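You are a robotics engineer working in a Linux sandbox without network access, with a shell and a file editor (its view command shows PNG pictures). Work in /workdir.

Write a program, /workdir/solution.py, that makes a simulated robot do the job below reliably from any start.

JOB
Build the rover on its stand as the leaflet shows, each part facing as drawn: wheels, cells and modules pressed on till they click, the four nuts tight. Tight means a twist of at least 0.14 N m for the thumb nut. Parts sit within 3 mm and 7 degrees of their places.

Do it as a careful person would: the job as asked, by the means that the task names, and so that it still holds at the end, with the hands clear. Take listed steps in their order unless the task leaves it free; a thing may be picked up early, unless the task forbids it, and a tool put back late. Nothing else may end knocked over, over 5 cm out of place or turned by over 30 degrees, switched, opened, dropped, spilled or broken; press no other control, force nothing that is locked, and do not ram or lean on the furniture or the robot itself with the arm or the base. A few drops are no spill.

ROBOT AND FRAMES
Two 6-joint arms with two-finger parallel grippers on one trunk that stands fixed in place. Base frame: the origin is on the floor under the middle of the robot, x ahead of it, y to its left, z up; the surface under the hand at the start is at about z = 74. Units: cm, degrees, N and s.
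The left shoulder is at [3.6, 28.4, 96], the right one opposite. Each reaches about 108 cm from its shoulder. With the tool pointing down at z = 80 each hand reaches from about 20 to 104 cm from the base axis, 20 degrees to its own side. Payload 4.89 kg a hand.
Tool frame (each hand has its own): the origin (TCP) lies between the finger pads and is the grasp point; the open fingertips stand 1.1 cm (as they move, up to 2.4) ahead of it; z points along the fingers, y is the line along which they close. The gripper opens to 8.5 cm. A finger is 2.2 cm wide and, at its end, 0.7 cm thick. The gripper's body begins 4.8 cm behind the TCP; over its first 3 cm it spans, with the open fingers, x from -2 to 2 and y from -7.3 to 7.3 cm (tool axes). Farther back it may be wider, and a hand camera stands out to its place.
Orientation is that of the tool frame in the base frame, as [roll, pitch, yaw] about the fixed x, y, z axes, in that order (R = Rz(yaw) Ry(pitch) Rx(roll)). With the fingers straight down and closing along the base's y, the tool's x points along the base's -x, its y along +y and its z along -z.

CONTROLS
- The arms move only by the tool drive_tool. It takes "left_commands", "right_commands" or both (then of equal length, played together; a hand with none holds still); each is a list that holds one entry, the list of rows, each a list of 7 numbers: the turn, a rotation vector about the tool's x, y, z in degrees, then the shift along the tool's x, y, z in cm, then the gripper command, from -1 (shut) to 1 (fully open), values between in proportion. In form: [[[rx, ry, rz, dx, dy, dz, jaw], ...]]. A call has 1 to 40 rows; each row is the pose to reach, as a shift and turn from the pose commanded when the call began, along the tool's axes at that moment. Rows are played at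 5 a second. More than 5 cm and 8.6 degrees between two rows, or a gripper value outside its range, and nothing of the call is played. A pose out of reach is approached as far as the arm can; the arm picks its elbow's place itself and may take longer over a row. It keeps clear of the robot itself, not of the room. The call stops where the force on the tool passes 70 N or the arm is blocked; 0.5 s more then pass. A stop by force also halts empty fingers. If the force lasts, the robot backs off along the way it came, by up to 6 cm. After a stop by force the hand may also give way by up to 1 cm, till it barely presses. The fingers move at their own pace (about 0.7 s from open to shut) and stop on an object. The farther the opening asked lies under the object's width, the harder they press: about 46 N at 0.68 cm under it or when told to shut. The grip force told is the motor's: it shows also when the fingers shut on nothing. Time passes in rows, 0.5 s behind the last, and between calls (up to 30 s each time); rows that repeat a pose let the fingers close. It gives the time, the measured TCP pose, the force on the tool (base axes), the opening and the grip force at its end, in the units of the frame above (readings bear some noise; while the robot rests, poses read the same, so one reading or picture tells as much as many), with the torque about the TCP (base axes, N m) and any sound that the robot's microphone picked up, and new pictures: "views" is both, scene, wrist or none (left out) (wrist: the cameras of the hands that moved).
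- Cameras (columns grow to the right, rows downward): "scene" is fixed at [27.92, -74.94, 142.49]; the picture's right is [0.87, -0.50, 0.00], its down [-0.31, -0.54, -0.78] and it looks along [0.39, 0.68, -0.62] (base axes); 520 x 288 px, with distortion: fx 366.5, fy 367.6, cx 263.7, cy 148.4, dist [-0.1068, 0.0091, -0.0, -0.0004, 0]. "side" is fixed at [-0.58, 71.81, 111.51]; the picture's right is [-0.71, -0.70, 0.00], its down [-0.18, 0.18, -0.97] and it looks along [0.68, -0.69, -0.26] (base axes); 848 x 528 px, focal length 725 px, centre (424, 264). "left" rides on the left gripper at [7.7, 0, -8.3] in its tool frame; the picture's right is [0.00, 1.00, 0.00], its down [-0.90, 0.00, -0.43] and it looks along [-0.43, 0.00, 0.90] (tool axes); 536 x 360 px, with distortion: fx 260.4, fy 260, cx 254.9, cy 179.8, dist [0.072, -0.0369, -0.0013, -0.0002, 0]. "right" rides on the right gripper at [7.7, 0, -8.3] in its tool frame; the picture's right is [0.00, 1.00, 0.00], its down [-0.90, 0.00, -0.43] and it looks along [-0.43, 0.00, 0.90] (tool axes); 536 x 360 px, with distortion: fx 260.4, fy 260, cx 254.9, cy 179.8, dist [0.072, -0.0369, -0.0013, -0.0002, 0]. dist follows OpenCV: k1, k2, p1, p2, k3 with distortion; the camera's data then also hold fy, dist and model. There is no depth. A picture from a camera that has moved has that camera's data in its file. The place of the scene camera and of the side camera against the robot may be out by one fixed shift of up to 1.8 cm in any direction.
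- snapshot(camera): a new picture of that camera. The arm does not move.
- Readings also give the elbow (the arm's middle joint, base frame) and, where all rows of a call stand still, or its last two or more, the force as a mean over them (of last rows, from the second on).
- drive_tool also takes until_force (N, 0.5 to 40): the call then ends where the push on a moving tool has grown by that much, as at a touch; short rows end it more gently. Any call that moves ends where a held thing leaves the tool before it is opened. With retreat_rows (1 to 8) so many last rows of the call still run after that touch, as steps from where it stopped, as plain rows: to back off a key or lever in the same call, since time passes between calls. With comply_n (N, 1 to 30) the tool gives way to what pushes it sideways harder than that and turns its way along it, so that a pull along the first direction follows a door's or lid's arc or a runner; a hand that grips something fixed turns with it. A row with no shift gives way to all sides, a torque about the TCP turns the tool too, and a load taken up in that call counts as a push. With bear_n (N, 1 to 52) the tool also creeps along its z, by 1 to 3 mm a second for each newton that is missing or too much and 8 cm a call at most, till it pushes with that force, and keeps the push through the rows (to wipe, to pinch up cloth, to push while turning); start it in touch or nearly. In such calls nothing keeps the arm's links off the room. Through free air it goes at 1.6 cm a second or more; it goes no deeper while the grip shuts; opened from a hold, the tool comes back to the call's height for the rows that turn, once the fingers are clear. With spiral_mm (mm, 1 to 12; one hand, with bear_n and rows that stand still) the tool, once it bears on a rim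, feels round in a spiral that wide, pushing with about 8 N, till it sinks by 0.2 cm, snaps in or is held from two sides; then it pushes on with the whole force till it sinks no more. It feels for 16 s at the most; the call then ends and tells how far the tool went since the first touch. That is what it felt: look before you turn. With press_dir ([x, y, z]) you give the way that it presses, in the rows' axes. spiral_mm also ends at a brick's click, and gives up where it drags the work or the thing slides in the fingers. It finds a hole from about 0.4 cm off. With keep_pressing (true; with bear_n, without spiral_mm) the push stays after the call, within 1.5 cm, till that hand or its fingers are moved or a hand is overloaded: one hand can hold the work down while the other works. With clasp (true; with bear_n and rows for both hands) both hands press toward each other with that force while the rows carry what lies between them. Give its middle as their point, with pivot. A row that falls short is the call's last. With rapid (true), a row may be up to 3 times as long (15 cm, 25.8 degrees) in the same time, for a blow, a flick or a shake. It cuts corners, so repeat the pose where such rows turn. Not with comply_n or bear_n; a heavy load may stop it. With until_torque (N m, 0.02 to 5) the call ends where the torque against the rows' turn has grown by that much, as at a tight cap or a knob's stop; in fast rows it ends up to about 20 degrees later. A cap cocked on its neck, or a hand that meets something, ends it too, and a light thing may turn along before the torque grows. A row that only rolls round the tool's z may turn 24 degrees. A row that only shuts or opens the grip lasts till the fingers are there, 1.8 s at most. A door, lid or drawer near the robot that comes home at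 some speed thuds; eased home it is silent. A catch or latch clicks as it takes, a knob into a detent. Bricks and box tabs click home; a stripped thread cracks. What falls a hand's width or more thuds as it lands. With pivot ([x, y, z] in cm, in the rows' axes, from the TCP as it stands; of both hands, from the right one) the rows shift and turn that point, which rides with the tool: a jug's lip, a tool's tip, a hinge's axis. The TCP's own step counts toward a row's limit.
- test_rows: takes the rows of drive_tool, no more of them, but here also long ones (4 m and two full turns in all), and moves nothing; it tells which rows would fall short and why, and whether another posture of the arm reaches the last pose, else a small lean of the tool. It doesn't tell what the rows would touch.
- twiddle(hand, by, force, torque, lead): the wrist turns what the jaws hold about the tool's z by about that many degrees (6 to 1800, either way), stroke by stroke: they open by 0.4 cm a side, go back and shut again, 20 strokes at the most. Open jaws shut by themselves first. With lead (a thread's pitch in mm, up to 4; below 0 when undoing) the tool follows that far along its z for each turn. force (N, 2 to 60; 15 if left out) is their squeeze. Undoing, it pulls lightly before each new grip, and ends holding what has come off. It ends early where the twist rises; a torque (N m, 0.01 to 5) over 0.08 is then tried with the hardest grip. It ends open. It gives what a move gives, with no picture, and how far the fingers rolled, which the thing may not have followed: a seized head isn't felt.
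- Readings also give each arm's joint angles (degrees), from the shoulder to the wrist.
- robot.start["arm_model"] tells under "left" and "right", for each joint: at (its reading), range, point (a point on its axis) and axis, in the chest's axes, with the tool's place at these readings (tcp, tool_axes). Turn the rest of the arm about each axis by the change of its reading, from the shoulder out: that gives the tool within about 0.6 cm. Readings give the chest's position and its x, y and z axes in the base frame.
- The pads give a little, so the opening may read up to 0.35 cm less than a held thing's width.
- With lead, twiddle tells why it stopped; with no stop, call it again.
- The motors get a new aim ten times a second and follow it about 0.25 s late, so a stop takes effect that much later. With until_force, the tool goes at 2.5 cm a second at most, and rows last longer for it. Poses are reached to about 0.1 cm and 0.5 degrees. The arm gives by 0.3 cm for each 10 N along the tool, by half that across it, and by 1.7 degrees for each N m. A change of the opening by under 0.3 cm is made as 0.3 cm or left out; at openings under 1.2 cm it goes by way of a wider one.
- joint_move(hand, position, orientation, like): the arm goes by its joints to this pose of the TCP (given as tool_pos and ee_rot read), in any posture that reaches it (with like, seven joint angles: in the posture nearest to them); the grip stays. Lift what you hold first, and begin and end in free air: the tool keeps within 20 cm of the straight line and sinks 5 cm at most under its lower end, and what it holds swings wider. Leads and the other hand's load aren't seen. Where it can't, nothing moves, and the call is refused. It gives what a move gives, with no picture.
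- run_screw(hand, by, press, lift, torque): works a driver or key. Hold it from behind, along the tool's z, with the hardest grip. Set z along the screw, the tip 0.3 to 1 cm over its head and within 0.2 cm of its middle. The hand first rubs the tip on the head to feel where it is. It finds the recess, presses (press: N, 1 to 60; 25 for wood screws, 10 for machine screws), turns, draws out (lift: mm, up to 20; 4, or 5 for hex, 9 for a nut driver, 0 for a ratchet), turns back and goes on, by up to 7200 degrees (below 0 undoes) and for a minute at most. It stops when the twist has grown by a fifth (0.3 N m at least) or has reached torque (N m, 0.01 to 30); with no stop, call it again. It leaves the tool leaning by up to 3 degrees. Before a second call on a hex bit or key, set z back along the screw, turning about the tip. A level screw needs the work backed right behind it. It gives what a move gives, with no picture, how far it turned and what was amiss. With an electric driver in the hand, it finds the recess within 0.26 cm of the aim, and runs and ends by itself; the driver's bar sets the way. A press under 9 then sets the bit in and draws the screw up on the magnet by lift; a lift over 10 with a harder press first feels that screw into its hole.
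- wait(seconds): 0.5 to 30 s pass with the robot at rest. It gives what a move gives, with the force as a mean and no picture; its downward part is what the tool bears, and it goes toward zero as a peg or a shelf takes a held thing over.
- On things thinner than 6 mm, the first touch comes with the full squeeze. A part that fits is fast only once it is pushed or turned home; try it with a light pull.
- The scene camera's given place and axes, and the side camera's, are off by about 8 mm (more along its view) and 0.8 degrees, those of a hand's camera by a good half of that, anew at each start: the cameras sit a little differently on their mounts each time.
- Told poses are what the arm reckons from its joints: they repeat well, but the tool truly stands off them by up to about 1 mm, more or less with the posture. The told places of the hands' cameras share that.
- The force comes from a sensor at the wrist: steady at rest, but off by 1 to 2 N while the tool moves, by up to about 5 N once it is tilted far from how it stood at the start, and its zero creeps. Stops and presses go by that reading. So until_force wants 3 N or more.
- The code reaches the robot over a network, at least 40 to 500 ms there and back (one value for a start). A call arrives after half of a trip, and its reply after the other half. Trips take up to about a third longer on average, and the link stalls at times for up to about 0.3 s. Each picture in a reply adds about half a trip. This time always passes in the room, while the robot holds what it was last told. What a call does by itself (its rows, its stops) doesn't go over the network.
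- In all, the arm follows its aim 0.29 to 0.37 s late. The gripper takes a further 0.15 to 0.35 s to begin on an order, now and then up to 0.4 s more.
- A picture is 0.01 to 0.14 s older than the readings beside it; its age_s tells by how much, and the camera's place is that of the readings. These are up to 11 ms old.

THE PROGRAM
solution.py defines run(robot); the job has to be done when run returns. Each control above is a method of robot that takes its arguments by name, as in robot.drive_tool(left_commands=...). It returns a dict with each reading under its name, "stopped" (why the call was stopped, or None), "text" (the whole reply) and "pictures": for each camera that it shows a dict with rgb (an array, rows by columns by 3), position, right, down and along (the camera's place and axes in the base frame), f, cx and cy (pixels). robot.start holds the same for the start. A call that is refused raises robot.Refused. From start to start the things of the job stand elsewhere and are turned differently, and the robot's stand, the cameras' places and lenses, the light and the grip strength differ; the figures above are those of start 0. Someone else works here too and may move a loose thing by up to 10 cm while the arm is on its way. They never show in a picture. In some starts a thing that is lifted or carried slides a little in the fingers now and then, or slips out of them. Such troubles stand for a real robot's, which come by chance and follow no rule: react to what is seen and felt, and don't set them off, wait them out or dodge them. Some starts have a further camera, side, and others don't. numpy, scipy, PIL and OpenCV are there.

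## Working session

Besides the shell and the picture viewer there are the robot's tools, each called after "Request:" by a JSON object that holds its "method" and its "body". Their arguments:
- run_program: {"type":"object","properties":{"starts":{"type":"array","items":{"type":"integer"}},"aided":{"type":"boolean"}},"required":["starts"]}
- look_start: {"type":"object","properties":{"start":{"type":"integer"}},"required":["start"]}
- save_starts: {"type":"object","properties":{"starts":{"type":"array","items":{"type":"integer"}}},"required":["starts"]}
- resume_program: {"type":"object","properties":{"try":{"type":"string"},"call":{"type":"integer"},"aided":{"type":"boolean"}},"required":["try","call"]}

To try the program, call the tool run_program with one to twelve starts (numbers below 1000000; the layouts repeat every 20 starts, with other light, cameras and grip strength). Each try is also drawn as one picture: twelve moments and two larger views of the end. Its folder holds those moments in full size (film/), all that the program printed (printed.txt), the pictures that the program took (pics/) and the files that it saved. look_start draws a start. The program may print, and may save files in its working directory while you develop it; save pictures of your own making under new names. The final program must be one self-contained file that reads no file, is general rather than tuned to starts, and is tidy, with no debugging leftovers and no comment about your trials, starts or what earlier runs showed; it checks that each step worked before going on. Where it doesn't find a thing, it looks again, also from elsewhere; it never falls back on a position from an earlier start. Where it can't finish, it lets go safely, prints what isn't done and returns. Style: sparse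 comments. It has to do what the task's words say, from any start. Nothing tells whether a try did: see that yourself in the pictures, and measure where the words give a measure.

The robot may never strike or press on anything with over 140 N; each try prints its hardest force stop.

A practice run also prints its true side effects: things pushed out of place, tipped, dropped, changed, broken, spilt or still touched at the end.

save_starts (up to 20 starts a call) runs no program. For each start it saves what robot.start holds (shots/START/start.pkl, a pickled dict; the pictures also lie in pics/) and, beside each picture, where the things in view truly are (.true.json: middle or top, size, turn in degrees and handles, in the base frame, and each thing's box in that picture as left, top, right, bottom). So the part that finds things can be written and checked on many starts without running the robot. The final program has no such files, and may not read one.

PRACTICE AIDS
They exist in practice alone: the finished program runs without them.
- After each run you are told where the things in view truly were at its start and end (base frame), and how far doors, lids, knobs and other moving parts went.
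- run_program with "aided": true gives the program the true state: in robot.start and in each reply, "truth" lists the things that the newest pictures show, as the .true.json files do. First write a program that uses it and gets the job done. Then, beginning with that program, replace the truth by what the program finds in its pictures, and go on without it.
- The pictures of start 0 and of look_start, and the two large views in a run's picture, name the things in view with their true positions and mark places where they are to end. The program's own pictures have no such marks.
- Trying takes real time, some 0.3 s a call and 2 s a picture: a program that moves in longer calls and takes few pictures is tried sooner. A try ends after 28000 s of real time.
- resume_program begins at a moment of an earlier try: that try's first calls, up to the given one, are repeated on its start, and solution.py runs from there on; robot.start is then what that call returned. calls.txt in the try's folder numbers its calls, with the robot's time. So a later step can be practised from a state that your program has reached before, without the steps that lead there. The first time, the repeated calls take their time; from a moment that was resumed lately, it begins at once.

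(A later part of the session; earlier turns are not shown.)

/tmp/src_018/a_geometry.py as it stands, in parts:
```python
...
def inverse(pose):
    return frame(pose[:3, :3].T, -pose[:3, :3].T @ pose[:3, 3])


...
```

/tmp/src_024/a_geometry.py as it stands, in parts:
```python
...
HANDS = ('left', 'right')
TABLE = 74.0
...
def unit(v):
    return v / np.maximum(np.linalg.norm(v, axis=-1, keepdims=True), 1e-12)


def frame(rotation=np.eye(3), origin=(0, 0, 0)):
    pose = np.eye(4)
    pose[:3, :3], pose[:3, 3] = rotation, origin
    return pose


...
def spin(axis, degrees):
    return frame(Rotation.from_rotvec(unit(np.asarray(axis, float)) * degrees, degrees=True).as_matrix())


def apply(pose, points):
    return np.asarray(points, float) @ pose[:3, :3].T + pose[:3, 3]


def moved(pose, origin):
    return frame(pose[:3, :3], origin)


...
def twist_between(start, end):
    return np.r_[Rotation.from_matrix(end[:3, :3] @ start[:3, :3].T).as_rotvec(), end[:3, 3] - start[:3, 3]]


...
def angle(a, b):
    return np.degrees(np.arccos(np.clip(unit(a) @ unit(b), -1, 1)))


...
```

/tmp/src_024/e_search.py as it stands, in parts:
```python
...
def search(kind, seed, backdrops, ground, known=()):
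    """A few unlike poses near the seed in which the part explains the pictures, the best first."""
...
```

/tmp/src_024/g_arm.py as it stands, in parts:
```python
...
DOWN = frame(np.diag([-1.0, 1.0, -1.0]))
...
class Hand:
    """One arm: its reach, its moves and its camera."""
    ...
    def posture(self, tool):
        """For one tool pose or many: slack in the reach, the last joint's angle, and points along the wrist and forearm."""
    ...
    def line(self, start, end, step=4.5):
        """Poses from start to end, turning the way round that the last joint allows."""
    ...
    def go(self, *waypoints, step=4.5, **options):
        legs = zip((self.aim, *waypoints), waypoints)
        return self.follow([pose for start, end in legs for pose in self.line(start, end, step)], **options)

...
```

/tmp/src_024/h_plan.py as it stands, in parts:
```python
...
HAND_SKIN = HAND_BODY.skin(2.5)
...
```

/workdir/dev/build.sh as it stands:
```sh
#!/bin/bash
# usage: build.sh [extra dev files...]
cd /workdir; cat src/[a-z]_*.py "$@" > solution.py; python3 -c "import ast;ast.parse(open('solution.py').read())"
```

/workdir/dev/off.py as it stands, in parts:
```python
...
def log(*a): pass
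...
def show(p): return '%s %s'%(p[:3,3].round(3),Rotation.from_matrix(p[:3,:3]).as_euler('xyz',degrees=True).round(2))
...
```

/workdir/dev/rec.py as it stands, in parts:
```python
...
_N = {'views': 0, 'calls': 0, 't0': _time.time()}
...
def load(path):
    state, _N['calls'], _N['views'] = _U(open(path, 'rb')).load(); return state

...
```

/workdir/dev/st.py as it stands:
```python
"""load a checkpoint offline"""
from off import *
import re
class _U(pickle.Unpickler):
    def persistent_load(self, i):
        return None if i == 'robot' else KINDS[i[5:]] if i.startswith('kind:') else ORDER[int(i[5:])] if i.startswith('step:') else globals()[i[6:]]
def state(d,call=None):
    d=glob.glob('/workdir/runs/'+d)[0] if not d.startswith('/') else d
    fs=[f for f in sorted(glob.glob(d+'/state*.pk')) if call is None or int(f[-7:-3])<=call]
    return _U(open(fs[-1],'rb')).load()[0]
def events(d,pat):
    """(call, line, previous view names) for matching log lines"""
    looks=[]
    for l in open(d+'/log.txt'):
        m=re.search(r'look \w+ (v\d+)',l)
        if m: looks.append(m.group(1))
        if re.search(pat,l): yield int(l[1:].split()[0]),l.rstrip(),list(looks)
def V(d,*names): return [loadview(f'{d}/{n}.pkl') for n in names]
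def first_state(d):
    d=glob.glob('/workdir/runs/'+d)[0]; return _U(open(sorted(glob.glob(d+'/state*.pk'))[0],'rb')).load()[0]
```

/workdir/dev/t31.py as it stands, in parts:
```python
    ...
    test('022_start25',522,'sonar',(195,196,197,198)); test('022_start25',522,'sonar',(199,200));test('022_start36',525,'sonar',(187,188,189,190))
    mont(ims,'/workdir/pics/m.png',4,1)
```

```bash
cd /workdir; grep -B3 -A3 "robot's body" runs/021_start1/log.txt | sed 's/  */ /g' | cut -c1-230; cd dev; cat > /tmp/t41.py <<'E'
from st import *
import collections
w=state('024_start50',752); H={h.name:h for h in w.hands}
def P(p,r): return frame(Rotation.from_euler('xyz',r,degrees=True).as_matrix(),p)
rows=[]
for d in sorted(glob.glob('/workdir/runs/02[24]_start*')):
    for l in open(d+'/log.txt'):
        m=re.search(r'plan \w+ \[.*?\] \[.*?\] (left|right) \S+ \[(.*?)\] \[(.*?)\] -> \[(.*?)\] \[(.*?)\]',l)
        if m:
            g=[np.array(x.split(),float) for x in m.groups()[1:]]; h=H[m.group(1)]
            for t in (P(g[0],g[1]),P(g[2],g[3])):
                L=h.posture(t)[2]; rows.append((np.linalg.norm((L[:6]-h.base)[:,:2],axis=1).min(),np.linalg.norm(L[6]-h.base),d[-12:],m.group(1),show(t)))
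rows.sort(key=lambda r:r[0]); seen=set()
for r in rows:
    k=(r[2],round(r[0]))
    if k not in seen and len(seen)<14: seen.add(k); print('%.1f %.1f'%r[:2],*r[2:])
print(len(rows),np.percentile([r[0] for r in rows],[1,2,5,10,50]))
E
OMP_NUM_THREADS=1 PYTHONPATH=.:$PYTHONPATH python3 /tmp/t41.py
```

```text
[99 150s] look left v038 [-52.01 7.33 -82.51] age 0.022
[99 150s] inspected nut d[-0.041 -0.174 -0.122] r[-8.77 3.41 0.26] [53.251 -6.646 74.006] [-0.01 -0. 0. ] [2.71 0.63 0.71]
[99 156s] plan nut [53.251 -6.646 74.006] [-0.01 -0. 0. ] left 3.51 [51.966 -7.387 76.644] [179.99 -60. 30.01] -> [ 44.007 -30.494 76.931] [180. 30. 180.] layover
[100 159s] l drive_tool 10 t211 [52. -7.42 82.54] F [1. 0. 3.] T [-0.21 0.37 0.12] w 3.6 g 0.2 | left hand out of reach, approached as far as the arm can: row 9 (row 9: the arm would meet the robot's body; short by 1.4 cm and 2.0 
[100 159s] SETBACK the left hand falls short
[101 160s] l drive_tool 7 t213 [51.99 -7.42 87.02] F [ 0.6 -0.4 2.6] T [-0.17 0.34 0.12] w 3.6 g 0.1 
[101 165s] plan nut [53.251 -6.646 74.006] [-0.01 -0. 0. ] right 3.61 [52.177 -7.266 76.683] [-179.99 45. -149.99] -> [ 47.457 -31.944 76.688] [-180. -45. 135.] layover
10.2 10.6 /022_start22 right [ 35.015 -41.732  76.876] [180.    11.75 173.83]
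12.9 15.8 /024_start50 right [ 42.433 -32.404  76.981] [177.76  45.54 162.28]
15.1 16.0 /022_start22 right [ 34.477 -41.659  76.925] [-179.99    0.01  150.  ]
16.3 16.3 /022_start25 right [ 43.945 -35.15   77.001] [-180.     24.57 -152.05]
16.4 17.2 /024_start55 left [34.756 34.876 76.78 ] [180.    -0.01 180.  ]
16.5 17.3 /024_start55 left [34.759 34.872 77.04 ] [178.18   0.25 179.99]
17.9 18.7 /022_start22 right [ 35.923 -50.055  76.926] [180.   0. 135.]
18.3 19.4 /024_start46 right [ 49.697 -39.26   76.545] [180. -60.  45.]
18.9 19.6 /024_start51 left [40.563 14.661 76.958] [179.02  35.84 149.27]
19.3 21.3 /022_start22 right [ 52.669 -38.487  76.755] [180.  45. 180.]
19.5 20.3 /022_start24 left [34.156 26.015 77.411] [-180.    0. -180.]
19.5 20.3 /022_start24 left [34.218 26.034 77.419] [180.   0. 180.]
19.9 20.5 /022_start22 right [ 38.666 -33.599  76.979] [-178.73    2.04 -149.94]
20.3 20.3 /022_start23 right [ 39.893 -29.796  76.931] [180.  30. 135.]
2842 [22.531 24.272 32.316 37.472 55.709]
```

```bash
cd /workdir; grep -A12 "35.015 -41.732" runs/022_start22/log.txt | sed 's/  */ /g' | cut -c1-200 | head -16; python3 - <<'E'
import pickle
s=pickle.load(open('/workdir/shots/0/start.pkl','rb'))
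m=s['arm_model']['right']
for k in m: print(k,m[k])
E
```

```text
[466 2151s] plan nut [ 34.728 -41.701 74.09 ] [-11.75 0. 83.83] right 1.81 [ 35.015 -41.732 76.876] [180. 11.75 173.83] -> [64.2 2.987 83.269] [ 179.9 -0.18 -151.06] seat
[467 2153s] r drive_tool 14 t1493 [ 34.6 -41.4 82.57] F [-0.2 0.6 -0.5] T [-0.09 -0.02 0.01] w 8.53 g 0.1 
[468 2154s] look right v145 [-34.6 41.4 -82.57] age 0.033
[469 2156s] r drive_tool 14 t1497 [ 34.82 -41.79 82.6 ] F [-0.6 1.3 -0.3] T [-0.2 -0.07 -0.01] w 8.53 g 0.1 
[470 2156s] look right v146 [-34.82 41.79 -82.6 ] age 0.032
[470 2157s] inspected nut d[-0.25 0.042 -0.079] r[ 9.56 8.58 -83.51] [ 34.478 -41.659 74.011] [-0.01 -0. 0. ] [2.65 0.67 0.55]
[470 2157s] plan nut [ 34.478 -41.659 74.011] [-0.01 -0. 0. ] right 0.65 [ 34.477 -41.659 76.925] [-179.99 0.01 150. ] -> [63.457 2.575 83.516] [ 179.9 -0.18 -151.06] seat
[471 2159s] r drive_tool 7 t1501 [ 34.46 -41.65 81.42] F [0. 0.9 0.3] T [-0.14 0. 0. ] w 3.57 g 0.0 
[472 2160s] look right v147 [-34.46 41.65 -81.42] age 0.046
[472 2160s] regrasp fit d[ 0.003 -0.004 0.005] r[-0.01 -0.01 -0. ]
[473 2162s] r drive_tool 11 {'until_force': 5} t1504 [ 34.52 -41.65 76.92] F [-0.2 1.1 -0.2] T [-0.17 -0.02 0. ] w 3.57 g 0.0 
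[473 2162s] at grasp d[ 0.04 0.012 -0.01 ] r[ 0.19 -0.09 -0.1 ]
[474 2163s] r drive_tool 4 t1506 [ 34.52 -41.65 76.94] F [ 0.2 0.9 -0.1] T [-0.16 0.01 -0.01] w 2.2 g 38.2 
at [5.25, 7.95, 0.0, 93.91, 101.84, 89.97, 5.2]
range [[-170.0, 170.0], [-95.0, 112.0], [0.0, 0.0], [2.0, 164.0], [-66.0, 273.0], [-170.0, 170.0], [-175.0, 175.0]]
point [[6.0, -42.0, 0.0], [4.74, -28.26, 0.0], [4.74, -28.26, 0.0], [11.79, -40.77, 42.09], [49.99, -37.26, 34.04], [48.83, -24.61, 34.04], [58.79, -23.69, 24.03]]
axis [[0.0, 0.0, 1.0], [-0.0914, 0.9958, 0.0], [0.0, 0.0, 0.0], [-0.0914, 0.9958, 0.0], [0.0914, -0.9958, 0.0], [-0.9958, -0.0914, 0.0003], [-0.0003, 0.0005, -1.0]]
slides [False, False, False, False, False, False, False]
tcp [58.78, -23.68, 9.83]
tool_axes [[-1.0, -0.0007, 0.0003], [-0.0007, 1.0, 0.0005], [-0.0003, 0.0005, -1.0]]
```

```bash
cd /workdir && cat > /tmp/x_reach.py <<'E'


def run(robot):
    import pickle
    _N['robot'] = robot
    hands = [Hand(robot, n) for n in HANDS]
    for h in hands: h.go(h.park)
    rng = np.random.default_rng(int(robot.start['left_tool_pos'][0] * 100)); out = []
    for h in hands:
        h.go(moved(DOWN, (52, 22 * h.side, 100)))
        n = 0
        while n < 450:
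            tilt = rng.choice([0, 15, 30, 45, 60, 62])
            t = moved(spin(Z, rng.uniform(-180, 180)) @ spin(Y, tilt * rng.choice([-1, 1])) @ DOWN, (rng.uniform(28, 62), rng.uniform(-56, 56), rng.choice([77, 82, 88, 94])))
            slack, roll, links = h.posture(t)
            near = np.linalg.norm((links[:7] - h.base)[:, :2], axis=1).min() < 26 or links[:, 0].min() < 4 or links[:7, 0].min() < 32
            if slack < -3 or abs(roll) > 162 or not near or links[:, 2].min() < TABLE + 11 or (h.side * links[:, 1]).min() < -38: continue
            n += 1
            poses = h.line(h.aim, t); poses = poses[len(poses) % 4 - 1 if len(poses) % 4 else 3::4]
            rows = []
            for p in poses:
                tw = twist_between(np.eye(4), inverse(h.aim) @ p); rows.append([*np.degrees(tw[:3]).tolist(), *tw[3:].tolist(), 1.0])
            try: text = robot.test_rows(**{h.name + '_commands': [rows]})['text']
            except robot.Refused as e: text = 'REFUSED ' + str(e)
            out.append((h.name, t, np.array(poses), text))
            if n < 4: print(text[:500])
        h.go(h.park)
    pickle.dump(out, open('reach.pkl', 'wb'))
E
dev/build.sh dev/rec.py /tmp/x_reach.py
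```

```text
(no output)
```

Request:
{"method": "run_program", "body": {"starts": [0,10]}}

```text
start 0: the program ran to its end; ended at 295 s after 906 calls; force stops 0; side effects: none; picture: runs/025_start0/film.png
truly, at the start (base frame, cm): rover motor middle [58.1, 20.7, 75.2], turned 15.0 degrees; rover motor middle [52.8, -8.2, 75.2], turned 167.0 degrees; deck spacer middle [60.0, 37.2, 75.8], turned -160.0 degrees; deck spacer middle [51.5, 17.1, 75.8], turned -116.0 degrees; deck spacer middle [67.5, 19.6, 75.8], turned 91.0 degrees; deck spacer middle [78.8, 17.1, 75.8], turned 75.0 degrees; rover deck middle [85.9, -32.7, 75.4], turned 103.0 degrees; rover wheel middle [56.2, 31.4, 77.2], turned 0.0 degrees; rover wheel middle [56.2, -15.4, 77.2], turned 180.0 degrees; rover cell middle [69.9, 39.4, 74.9], turned -122.0 degrees; rover cell middle [87.5, 38.0, 74.9], turned 92.0 degrees; thumb nut middle [49.3, -19.0, 74.6], turned 22.0 degrees; thumb nut middle [64.1, -22.8, 74.6], turned -64.0 degrees; thumb nut middle [55.7, 1.8, 74.6], turned -54.0 degrees; thumb nut middle [53.4, -29.0, 74.6], turned -16.0 degrees; control board middle [54.2, 8.2, 75.2], turned -25.0 degrees
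truly, at the end (base frame, cm): rover motor middle [58.1, 20.7, 75.2], turned 15.0 degrees; rover motor middle [52.8, -8.2, 75.2], turned 167.0 degrees; deck spacer middle [60.0, 37.2, 75.8], turned -160.0 degrees; deck spacer middle [51.5, 17.1, 75.8], turned -116.0 degrees; deck spacer middle [67.5, 19.6, 75.8], turned 91.0 degrees; deck spacer middle [78.8, 17.1, 75.8], turned 75.0 degrees; rover deck middle [85.9, -32.7, 75.4], turned 103.0 degrees; rover wheel middle [56.2, 31.4, 77.2], turned 0.0 degrees; rover wheel middle [56.2, -15.4, 77.2], turned 180.0 degrees; rover cell middle [69.9, 39.4, 74.9], turned -122.0 degrees; rover cell middle [87.5, 38.0, 74.9], turned 92.0 degrees; thumb nut middle [49.3, -19.0, 74.6], turned 22.0 degrees; thumb nut middle [64.1, -22.8, 74.6], turned -64.0 degrees; thumb nut middle [55.7, 1.8, 74.6], turned -54.0 degrees; thumb nut middle [53.4, -29.0, 74.6], turned -16.0 degrees; control board middle [54.2, 8.2, 75.2], turned -25.0 degrees
every row is in reach
every row is in reach
every row is in reach
every row is in reach
every row is in reach
right hand would fall short: row 6 (row 6: the arm would meet the other arm; short by 7.0 cm and 25.0 degrees; no clear posture reaches the last pose from here; it does with the tool turned by [20.0, -8.0, 21.0] degrees about the base axes)

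start 10: the program ran to its end; ended at 88 s after 906 calls; force stops 0; side effects: none; picture: runs/025_start10/film.png
truly, at the start (base frame, cm): rover motor middle [45.4, 24.0, 75.2], turned 7.0 degrees; rover motor middle [42.9, 4.1, 75.2], turned 177.0 degrees; deck spacer middle [72.7, 15.9, 75.8], turned 47.0 degrees; deck spacer middle [64.5, 37.4, 75.8], turned 95.0 degrees; deck spacer middle [69.7, 43.4, 75.8], turned -32.0 degrees; deck spacer middle [77.8, 11.2, 75.8], turned 115.0 degrees; rover deck middle [60.3, -25.3, 75.4], turned -87.0 degrees; rover wheel middle [46.2, 36.4, 77.2], turned 0.0 degrees; rover wheel middle [46.2, -10.4, 77.2], turned 180.0 degrees; rover cell middle [67.3, 27.2, 74.9], turned 44.0 degrees; rover cell middle [74.2, 32.7, 74.9], turned -14.0 degrees; thumb nut middle [73.4, -11.2, 74.6], turned 73.0 degrees; thumb nut middle [41.4, -17.9, 74.6], turned -82.0 degrees; thumb nut middle [50.6, -34.6, 74.6], turned 150.0 degrees; thumb nut middle [43.6, -4.0, 74.6], turned 15.0 degrees; control board middle [75.9, 0.2, 75.2], turned 3.0 degrees
truly, at the end (base frame, cm): rover motor middle [45.4, 24.0, 75.2], turned 7.0 degrees; rover motor middle [42.9, 4.1, 75.2], turned 177.0 degrees; deck spacer middle [72.7, 15.9, 75.8], turned 47.0 degrees; deck spacer middle [64.5, 37.4, 75.8], turned 95.0 degrees; deck spacer middle [69.7, 43.4, 75.8], turned -32.0 degrees; deck spacer middle [77.8, 11.2, 75.8], turned 115.0 degrees; rover deck middle [60.3, -25.3, 75.4], turned -87.0 degrees; rover wheel middle [46.2, 36.4, 77.2], turned 0.0 degrees; rover wheel middle [46.2, -10.4, 77.2], turned 180.0 degrees; rover cell middle [67.3, 27.2, 74.9], turned 44.0 degrees; rover cell middle [74.2, 32.7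, 74.9], turned -14.0 degrees; thumb nut middle [73.4, -11.2, 74.6], turned 73.0 degrees; thumb nut middle [41.4, -17.9, 74.6], turned -82.0 degrees; thumb nut middle [50.6, -34.6, 74.6], turned 150.0 degrees; thumb nut middle [43.6, -4.0, 74.6], turned 15.0 degrees; control board middle [75.9, 0.2, 75.2], turned 3.0 degrees
every row is in reach
every row is in reach
every row is in reach
every row is in reach
right hand would fall short: row 5, 6 (row 5: the arm would meet the other arm; short by 2.6 cm and 8.0 degrees; no clear posture reaches the last pose from here)
every row is in reach
```

```bash
cd /workdir/dev; cat > /tmp/t42.py <<'E'
from st import *
import collections
w=state('024_start50',752); H={h.name:h for h in w.hands}
data=pickle.load(open('/workdir/runs/025_start0/reach.pkl','rb'))+pickle.load(open('/workdir/runs/025_start10/reach.pkl','rb'))
R=[]
for name,t,poses,text in data:
    h=H[name]; m=re.search(r'short: row (\d+).*?\(row \d+: (.*?);',text)
    why='ok' if 'every row' in text else m.group(2) if m else text[:60]
    k=int(m.group(1))-1 if m else len(poses)-1
    s,r,L=h.posture(poses[k])
    R.append(dict(name=name,why=why,last=k==len(poses)-1,slack=s,roll=r,own=np.linalg.norm((L[:6]-h.base)[:,:2],axis=1).min(),own3=np.linalg.norm(L[:6]-h.base,axis=1).min(),chord=np.linalg.norm(L[6]-h.base),other=np.linalg.norm(L[:,:2]-h.base[:2]*(1,-1),axis=1).min(),minx=L[:6,0].min(),L=L,t=poses[k],side=(h.side*L[:,1]).min()))
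print(collections.Counter((r['name'],r['why']) for r in R))
import matplotlib; matplotlib.use('Agg'); import matplotlib.pyplot as plt
f,a=plt.subplots(2,2,figsize=(14,11)); col={'ok':'g'}
for r in R: col.setdefault(r['why'],'rbkmcy'[(len(col)-1)%6])
print(col)
for i,n in enumerate(HANDS):
    for r in R:
        if r['name']==n and r['slack']>0:
            j=r['L'][:6,0].argmin(); a[i,0].plot(r['L'][j,1],r['L'][j,0],'.',c=col[r['why']]); a[i,1].plot(r['chord'],r['own'],'.',c=col[r['why']])
    a[i,0].set_title(n+' nearest link y,x'); a[i,1].set_title('chord vs own'); a[i,0].grid(); a[i,1].grid(); a[i,1].set_xlim(5,40); a[i,1].set_ylim(5,40)
plt.tight_layout(); plt.savefig('/workdir/pics/m.png',dpi=80)
pickle.dump(R,open('/tmp/R.pk','wb'))
E
OMP_NUM_THREADS=1 PYTHONPATH=.:$PYTHONPATH python3 /tmp/t42.py
```

```text
Counter({('left', 'ok'): 748, ('right', 'ok'): 747, ('left', "the arm would meet the robot's body"): 73, ('right', "the arm would meet the robot's body"): 70, ('right', 'the arm would meet the other arm'): 43, ('left', 'joint 6 at its end (1 is at the shoulder)'): 41, ('right', 'joint 6 at its end (1 is at the shoulder)'): 40, ('left', 'the arm would meet the other arm'): 38})Traceback (most recent call last):
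  File "/tmp/t42.py", line 13, in <module>
    import matplotlib; matplotlib.use('Agg'); import matplotlib.pyplot as plt
    ^^^^^^^^^^^^^^^^^
ModuleNotFoundError: No module named 'matplotlib'
```

View /workdir/pics/m.png

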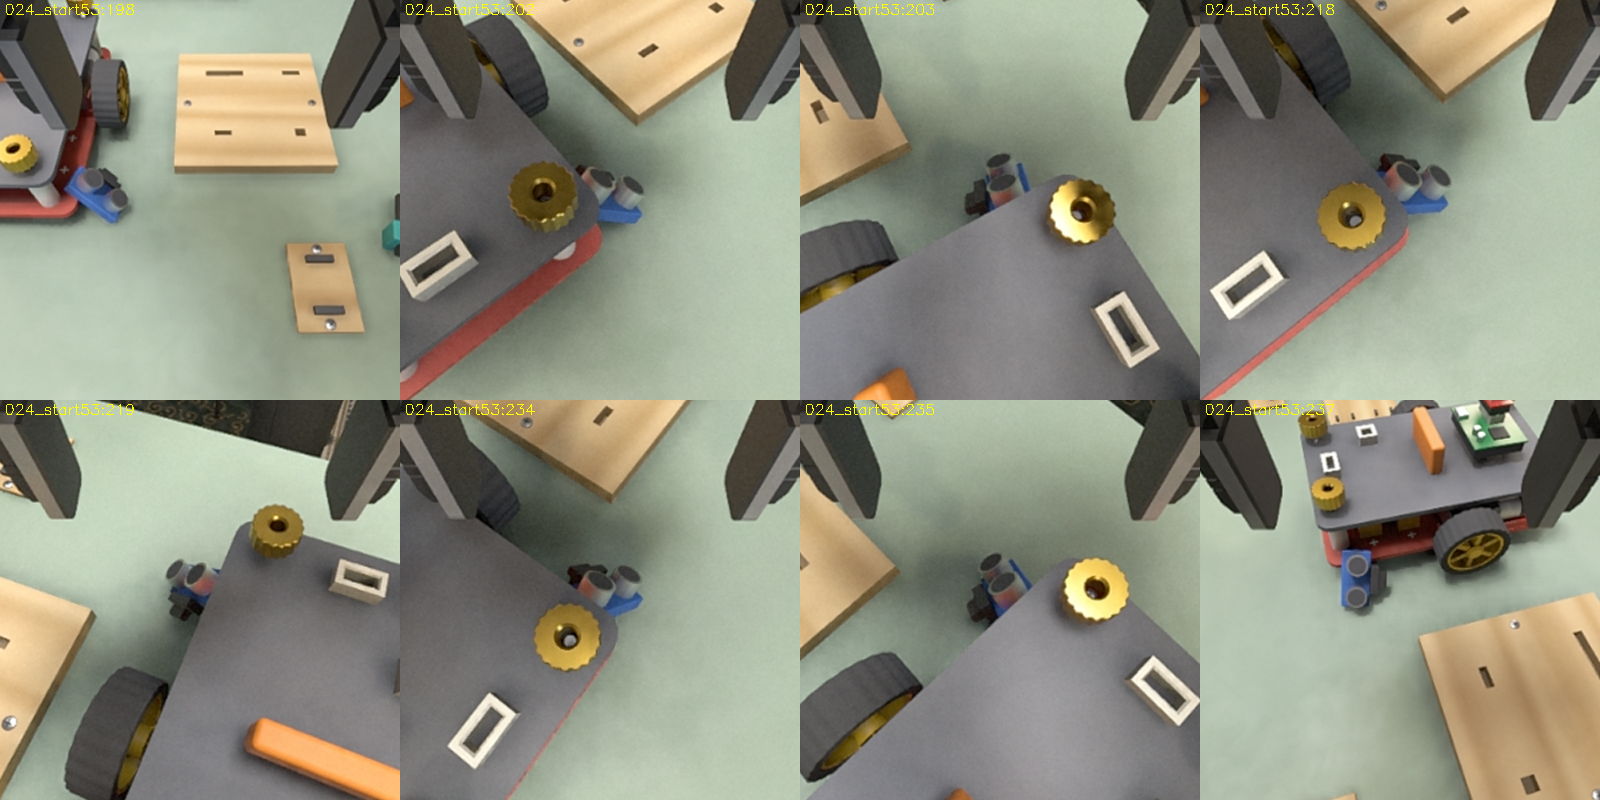

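```bash
cd /workdir/dev; sed -i '/^import matplotlib/,/^plt.tight/d' /tmp/t42.py; cat >> /tmp/t42.py <<'E'
def hist(key,edges,sel):
    print(key)
    for a,b in zip(edges,edges[1:]):
        c=collections.Counter(r['why'][-12:] for r in R if a<=r[key]<b and sel(r)); print('  ',a,b,dict(c))
adm=lambda r:r['slack']>0 and r['other']>30
hist('own',[0,12,14,16,17,18,19,20,22,26,100],adm)
hist('other',[0,24,27,30,33,36,40,100],lambda r:r['slack']>0 and r['own']>20)
for r in R:
    if adm(r) and r['own']>17 and r['why']!='ok':
        j=r['L'][:6,0].argmin(); print(r['name'],r['why'][-14:],show(r['t']),'own %.0f other %.0f'%(r['own'],r['other']),r['L'][j].round(0))
E
OMP_NUM_THREADS=1 PYTHONPATH=.:$PYTHONPATH python3 /tmp/t42.py | sed 's/  */ /g' | head -70
```

```text
Counter({('left', 'ok'): 748, ('right', 'ok'): 747, ('left', "the arm would meet the robot's body"): 73, ('right', "the arm would meet the robot's body"): 70, ('right', 'the arm would meet the other arm'): 43, ('left', 'joint 6 at its end (1 is at the shoulder)'): 41, ('right', 'joint 6 at its end (1 is at the shoulder)'): 40, ('left', 'the arm would meet the other arm'): 38})
own
 0 12 {"robot's body": 19, 'ok': 16, 'he shoulder)': 1}
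 12 14 {"robot's body": 27, 'ok': 19, 'he shoulder)': 2}
 14 16 {'ok': 58, "robot's body": 10, 'he shoulder)': 1}
 16 17 {'ok': 34, 'he shoulder)': 1, "robot's body": 2}
 17 18 {'ok': 37, 'he shoulder)': 2, "robot's body": 1}
 18 19 {'ok': 38, "robot's body": 1}
 19 20 {'ok': 42, "robot's body": 1}
 20 22 {'ok': 110, "robot's body": 1}
 22 26 {'ok': 215, "robot's body": 2, 'he shoulder)': 1}
 26 100 {'ok': 821, 'he other arm': 4, 'he shoulder)': 52, "robot's body": 24}
other
 0 24 {'he other arm': 56, 'ok': 7, 'he shoulder)': 7, "robot's body": 1}
 24 27 {'he other arm': 17, 'he shoulder)': 5, 'ok': 28, "robot's body": 2}
 27 30 {'ok': 57, 'he other arm': 4, 'he shoulder)': 9, "robot's body": 3}
 30 33 {'ok': 66, 'he shoulder)': 8, "robot's body": 3, 'he other arm': 3}
 33 36 {'he other arm': 1, 'ok': 49, 'he shoulder)': 11, "robot's body": 3}
 36 40 {'ok': 67, 'he shoulder)': 10, "robot's body": 4}
 40 100 {'ok': 959, "robot's body": 17, 'he shoulder)': 24}
left the other arm [ 28.535 -28.566 94. ] [180. 62. 116.7] own 47 other 35 [16. -5. 95.]
left e robot's body [31.756 33.671 94. ] [-180. 62. 87.62] own 21 other 76 [ 19. 59. 114.]
left e robot's body [43.571 40.042 94. ] [-180. -60. 66.81] own 24 other 68 [ 24. 24. 103.]
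left the shoulder) [32.895 11.971 94. ] [180. -45. -13.4] own 17 other 59 [ 9. 22. 103.]
left the shoulder) [ 46.789 -28.636 88. ] [180. -30. -6.78] own 64 other 32 [ 29. -18. 105.]
left e robot's body [50.548 30. 77. ] [-180. 60. -118.85] own 34 other 63 [30. 17. 87.]
left e robot's body [40.599 11.085 94. ] [-180. 62. -145.] own 35 other 44 [ 16. 8. 104.]
left the shoulder) [ 30.221 -16.071 77. ] [180. 0. -27.26] own 51 other 35 [ 23. -6. 101.]
left the shoulder) [ 38.637 -19.165 89.654] [173.54 -11.23 -4.01] own 53 other 38 [ 27. -7. 111.]
left the shoulder) [30.514 49.165 94. ] [180. 30. 7.4] own 26 other 79 [ 28. 57. 120.]
left e robot's body [52.442 11.964 82. ] [180. -62. 36.06] own 41 other 51 [27. 7. 89.]
left the shoulder) [37.055 -5.078 94. ] [180. 0. -24.06] own 45 other 48 [ 28. 3. 118.]
left the shoulder) [ 38.685 -17.573 88. ] [180. -15. -18.57] own 52 other 38 [ 26. -6. 109.]
left e robot's body [50.643 19.083 88. ] [-180. 60. -130.12] own 38 other 55 [28. 10. 99.]
left the shoulder) [ 55.067 -30.203 94. ] [180. -62. -11.24] own 66 other 32 [ 30. -20. 96.]
left the shoulder) [31.842 0.51 94. ] [180. 0. -7.81] own 37 other 50 [ 23. 9. 118.]
left e robot's body [47.359 -9.293 82. ] [180. -62. 27.] own 53 other 32 [22. -9. 91.]
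left the shoulder) [ 47.159 -32.164 89.654] [166.62 -22.34 -1.07] own 65 other 35 [ 32. -18. 106.]
left the shoulder) [ 39.172 -28.83 84.482] [-180. 0. -6.61] own 66 other 35 [ 32. -19. 109.]
left the shoulder) [46.522 -4.612 94. ] [-180. -30. -15.84] own 41 other 50 [ 27. 6. 109.]
left the other arm [ 28.876 -26.875 88. ] [180. -15. 179.98] own 63 other 33 [ 29. -17. 113.]
left the shoulder) [34.503 -1.414 82. ] [180. 0. -11.89] own 40 other 50 [ 26. 7. 106.]
left the shoulder) [34.705 -5.156 82. ] [-180. -45. -8.09] own 36 other 41 [12. 6. 93.]
left the shoulder) [43.426 51.282 82. ] [180. 0. 8.48] own 26 other 86 [ 28. 57. 106.]
left the shoulder) [ 28.168 -18.219 82. ] [180. 0. -1.74] own 53 other 32 [ 22. -8. 106.]
left the shoulder) [31.805 -8.595 94.827] [166.63 -22.34 -0.85] own 37 other 43 [ 16. 6. 112.]
left the shoulder) [ 44.07 -23.03 88. ] [180. -15. -0.93] own 61 other 37 [ 31. -13. 109.]
left e robot's body [28.099 10.361 77. ] [-180. 60. -164.98] own 25 other 47 [ 3. 15. 86.]
right the shoulder) [53.636 26.903 94. ] [180. -45. 0.54] own 65 other 34 [ 31. 18. 105.]
right e robot's body [ 45.293 -35.013 77. ] [180. 62. 116.88] own 27 other 65 [ 25. -20. 86.]
right the shoulder) [35.634 19.915 84.402] [-180. 0. 10.] own 57 other 37 [ 28. 10. 109.]
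right e robot's body [49.213 9.801 82. ] [180. -60. -30.31] own 56 other 33 [25. 10. 93.]
right e robot's body [48.922 4.605 82. ] [180. -62. -32.14] own 51 other 36 [24. 6. 92.]
right the shoulder) [29.727 16.641 82. ] [180. 0. 16.88] own 52 other 35 [ 23. 7. 106.]
right the shoulder) [37.6 12.155 82. ] [180. -60. 11.39] own 43 other 36 [13. 1. 85.]
right the other arm [28.468 26.43 94. ] [-180. 60. -136.17] own 47 other 31 [11. 6. 96.]
right the shoulder) [ 41.098 -11.736 88. ] [180. 0. 3.34] own 34 other 63 [ 30. -17. 112.]
right e robot's body [ 38.893 -51.94 77. ] [ 180. 62. -140.22] own 18 other 100 [ 8. -60. 95.]
right e robot's body [44.386 -8.527 82. ] [180. -62. -32.71] own 38 other 44 [19. -6. 91.]
right the shoulder) [34.4 7.663 88. ] [180. 0. 18.11] own 46 other 45 [ 26. -1. 112.]
right the shoulder) [37.853 5.523 77. ] [180. 0. 17.59] own 46 other 48 [ 29. -3. 101.]
right the shoulder) [50.147 -0.227 88. ] [180. -45. 6.29] own 39 other 52 [26. -8. 97.]
right the shoulder) [32.42 22.699 89.602] [-173.62 -11.35 7.5 ] own 54 other 32 [ 22. 9. 111.]
left e robot's body [46.576 12.091 94. ] [-180. 62. -141.2] own 38 other 47 [ 22. 7. 103.]
left e robot's body [55.076 5.875 94. ] [-180. -62. 31.42] own 46 other 48 [ 29. 2. 100.]
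left e robot's body [37.193 9.91 82. ] [ 180. 62. -154.21] own 31 other 44 [11. 10. 90.]
left the shoulder) [34.791 -3.312 82. ] [180. -15. -8.99] own 38 other 46 [ 21. 6. 103.]
left e robot's body [49.105 41.727 88. ] [-180. 60. -107.77] own 30 other 71 [31. 24. 97.]
left the shoulder) [ 31.892 -19.753 80.173] [-173.58 11.25 -2.9 ] own 60 other 36 [ 30. -13. 106.]
left e robot's body [34.887 -0.875 94. ] [180. -62. 11.8] own 37 other 38 [ 9. 5. 100.]
```

```bash
cd /workdir/dev; cat > /tmp/t43.py <<'E'
from st import *
import collections
w=state('024_start50',752); H={h.name:h for h in w.hands}
R=pickle.load(open('/tmp/R.pk','rb'))
def hist(key,edges,sel):
    print(key)
    for a,b in zip(edges,edges[1:]):
        c=collections.Counter(r['why'][-12:] for r in R if a<=r[key]<b and sel(r)); print('  ',a,b,dict(c))
for r in R:
    L=r['L']; fore=np.vstack([np.linspace(L[3],L[5],6),np.linspace(L[6],L[10],20)])
    r['self']=cKDTree(apply(r['t'],HAND_SKIN)).query(fore)[0].min(); r['aroll']=abs(r['roll'])
    r['cam']=np.linalg.norm(fore-apply(r['t'],(9,0,-10.5)),axis=1).min()
    r['trunk']=np.linalg.norm((L[:6]-(0,0,0))[:,:2],axis=1).min()
    r['upper']=cKDTree(np.linspace(L[10],H[r['name']].base,20)).query(np.vstack([L[:3],apply(r['t'],HAND_SKIN)]))[0].min()
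adm=lambda r:r['slack']>0 and r['other']>30
hist('aroll',[0,150,160,165,170,175,181],adm)
adm2=lambda r:adm(r) and r['aroll']<165 and r['own']>16
hist('self',[0,3,4,5,6,7,8,9,10,12,100],adm2)
hist('cam',[0,4,6,8,9,10,11,12,100],adm2)
adm3=lambda r:adm2(r) and r['self']>6
hist('trunk',[0,10,14,18,22,26,30,100],adm3)
for r in R:
    if adm3(r) and r['why']!='ok':
        j=r['L'][:6,0].argmin(); print(r['name'],r['why'][-14:],show(r['t']),'own %.0f other %.0f self %.1f roll %.0f up %.0f'%(r['own'],r['other'],r['self'],r['roll'],r['upper']),r['L'][j].round(0))
E
OMP_NUM_THREADS=1 PYTHONPATH=.:$PYTHONPATH python3 /tmp/t43.py | sed 's/  */ /g' | head -80
```

```text
aroll
 0 150 {'ok': 1317, 'he other arm': 4, "robot's body": 81, 'he shoulder)': 34}
 150 160 {'ok': 64, 'he shoulder)': 22, "robot's body": 3}
 160 165 {"robot's body": 4, 'he shoulder)': 4, 'ok': 9}
 165 170 {}
 170 175 {}
 175 181 {}
self
 0 3 {'ok': 16}
 3 4 {'ok': 6}
 4 5 {'ok': 21, "robot's body": 9}
 5 6 {'ok': 1245, 'he other arm': 4, "robot's body": 23, 'he shoulder)': 56}
 6 7 {'ok': 9}
 7 8 {}
 8 9 {}
 9 10 {}
 10 12 {}
 12 100 {}
cam
 0 4 {}
 4 6 {'ok': 16}
 6 8 {'ok': 18}
 8 9 {'ok': 20}
 9 10 {'ok': 9}
 10 11 {'ok': 17, "robot's body": 1}
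 11 12 {'ok': 19, "robot's body": 4}
 12 100 {'ok': 1198, 'he other arm': 4, "robot's body": 27, 'he shoulder)': 56}
trunk
 0 10 {}
 10 14 {}
 14 18 {}
 18 22 {}
 22 26 {'ok': 1}
 26 30 {}
 30 100 {'ok': 8}
```

```bash
cd /workdir/dev; cat > /tmp/t44.py <<'E'
from st import *
import collections
w=state('024_start50',752); H={h.name:h for h in w.hands}
R=pickle.load(open('/tmp/R.pk','rb'))
R=[r for r in R if r['slack']>0 and r['other']>30 and r['own']>16 and 'joint' not in r['why']]
for r in R:
    L=r['L']; h=H[r['name']]; across=unit(L[3]-L[5])*np.sign(h.offset); r['w2']=np.degrees(np.arcsin(r['t'][:3,2]@unit(L[5]-L[3])))
    ahead=unit(L[0]-L[3]); fore=unit(L[6]-L[10]); r['w1']=angle(ahead,fore); r['toolfore']=angle(r['t'][:3,2],fore)
    r['trunk']=np.linalg.norm(L[:6,:2],axis=1).min(); r['tilt']=angle(r['t'][:3,2],-Z)
    r['axis']=cKDTree(apply(r['t'],np.linspace((0,0,0),(0,0,-16),17))).query(np.linspace(L[6],L[10],30))[0].min()
def hist(key,edges,sel=lambda r:True):
    print(key)
    for a,b in zip(edges,edges[1:]):
        c=collections.Counter(r['why'][-12:] for r in R if a<=r[key]<b and sel(r)); print('  ',a,b,dict(c))
hist('w2',[-90,-55,-45,-30,0,30,40,45,50,55,60,90])
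hist('axis',[0,10,11,12,13,14,15,16,100])
hist('trunk',[0,10,14,18,22,26,30,100],lambda r:r['w2']<45)
for r in R:
    if r['why']!='ok' and r['w2']<45:
        j=r['L'][:6,0].argmin(); print(r['name'],r['why'][-14:],show(r['t']),'own %.0f other %.0f w2 %.0f w1 %.0f'%(r['own'],r['other'],r['w2'],r['w1']),r['L'][j].round(0))
E
OMP_NUM_THREADS=1 PYTHONPATH=.:$PYTHONPATH python3 /tmp/t44.py | sed 's/  */ /g' | head -70
```

```text
w2
 -90 -55 {'ok': 51}
 -55 -45 {'ok': 31, "robot's body": 2}
 -45 -30 {'ok': 89, "robot's body": 1}
 -30 0 {'he other arm': 3, 'ok': 284, "robot's body": 2}
 0 30 {'ok': 618, 'he other arm': 1, "robot's body": 1}
 30 40 {'ok': 56}
 40 45 {'ok': 68}
 45 50 {'ok': 19}
 50 55 {'ok': 29}
 55 60 {'ok': 47, "robot's body": 16}
 60 90 {"robot's body": 10, 'ok': 5}
axis
 0 10 {}
 10 11 {}
 11 12 {"robot's body": 10, 'ok': 4}
 12 13 {'ok': 74, "robot's body": 16}
 13 14 {'ok': 65}
 14 15 {'ok': 71}
 15 16 {'ok': 98, "robot's body": 1}
 16 100 {'ok': 985, 'he other arm': 4, "robot's body": 5}
trunk
 0 10 {'ok': 1}
 10 14 {'ok': 9, 'he other arm': 1}
 14 18 {'he other arm': 1, 'ok': 32}
 18 22 {'ok': 50, "robot's body": 1}
 22 26 {'ok': 137, 'he other arm': 1}
 26 30 {'ok': 181}
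 30 100 {'ok': 787, "robot's body": 5, 'he other arm': 1}
left the other arm [ 28.535 -28.566 94. ] [180. 62. 116.7] own 47 other 35 w2 -2 w1 120 [16. -5. 95.]
left e robot's body [31.756 33.671 94. ] [-180. 62. 87.62] own 21 other 76 w2 -30 w1 20 [ 19. 59. 114.]
left the other arm [ 28.876 -26.875 88. ] [180. -15. 179.98] own 63 other 33 w2 -13 w1 15 [ 29. -17. 113.]
right the other arm [28.468 26.43 94. ] [-180. 60. -136.17] own 47 other 31 w2 21 w1 113 [11. 6. 96.]
right e robot's body [ 38.893 -51.94 77. ] [ 180. 62. -140.22] own 18 other 100 w2 -48 w1 43 [ 8. -60. 95.]
left e robot's body [28.035 37.355 94. ] [180. -62. -82.6] own 17 other 68 w2 -22 w1 27 [ 11. 58. 114.]
left the other arm [ 31.83 -35.859 94. ] [180. 60. 110.62] own 55 other 32 w2 -8 w1 109 [ 21. -11. 96.]
right e robot's body [ 30.022 -42.484 88. ] [-180. 45. -97.44] own 17 other 72 w2 -21 w1 2 [ 13. -58. 112.]
right e robot's body [ 39.417 -54.488 77. ] [ 180. 62. -143.71] own 19 other 102 w2 -50 w1 45 [ 8. -61. 95.]
right e robot's body [28.753 -8.027 77. ] [180. -45. 21.14] own 18 other 57 w2 19 w1 153 [ 7. -21. 86.]
```

```bash
cd /workdir/dev; cat > /tmp/t45.py <<'E'
from st import *
import collections
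w=state('024_start50',752); H={h.name:h for h in w.hands}
R=pickle.load(open('/tmp/R.pk','rb'))
R=[r for r in R if r['slack']>0 and r['other']>30 and 'joint' not in r['why'] and 'other' not in r['why']]
for r in R:
    L=r['L']; h=H[r['name']]; r['w2']=np.degrees(np.arcsin(r['t'][:3,2]@unit(L[5]-L[3]))); r['tilt']=angle(r['t'][:3,2],-Z)
    r['up']=cKDTree(np.linspace(L[10],h.base,30)).query(L[:4])[0].min()
    r['k3']=np.linalg.norm(L[:4]-h.base,axis=1).min()
R=[r for r in R if r['w2']<53]
def hist(key,edges,sel=lambda r:True):
    print(key)
    for a,b in zip(edges,edges[1:]):
        c=collections.Counter(r['why'][-4:] for r in R if a<=r[key]<b and sel(r)); print('  ',a,b,dict(c))
hist('own',[0,10,12,14,16,18,20],lambda r:r['tilt']<16)
hist('chord',[0,12,14,15,16,17,18,20,24,30,200])
hist('k3',[0,16,18,20,21,22,24,26,200])
hist('up',[0,14,16,17,18,19,20,22,200])
E
OMP_NUM_THREADS=1 PYTHONPATH=.:$PYTHONPATH python3 /tmp/t45.py | sed 's/  */ /g' | head -70
```

```text
own
 0 10 {'ok': 1}
 10 12 {'ok': 8, 'body': 7}
 12 14 {'body': 5, 'ok': 12}
 14 16 {'ok': 25, 'body': 3}
 16 18 {'ok': 27}
 18 20 {'ok': 32}
chord
 0 12 {'body': 11}
 12 14 {'body': 23}
 14 15 {'ok': 4, 'body': 17}
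 15 16 {'ok': 19, 'body': 1}
 16 17 {'ok': 17, 'body': 2}
 17 18 {'ok': 35}
 18 20 {'ok': 59, 'body': 3}
 20 24 {'ok': 163, 'body': 1}
 24 30 {'body': 3, 'ok': 315}
 30 200 {'ok': 714}
k3
 0 16 {}
 16 18 {'body': 30}
 18 20 {'ok': 29, 'body': 21}
 20 21 {'ok': 35, 'body': 3}
 21 22 {'ok': 36, 'body': 1}
 22 24 {'ok': 78, 'body': 2}
 24 26 {'ok': 113}
 26 200 {'ok': 1035, 'body': 4}
up
 0 14 {}
 14 16 {'body': 8}
 16 17 {'body': 17}
 17 18 {'ok': 4, 'body': 23}
 18 19 {'ok': 21, 'body': 4}
 19 20 {'ok': 43, 'body': 2}
 20 22 {'ok': 86, 'body': 2}
 22 200 {'ok': 1172, 'body': 5}
```

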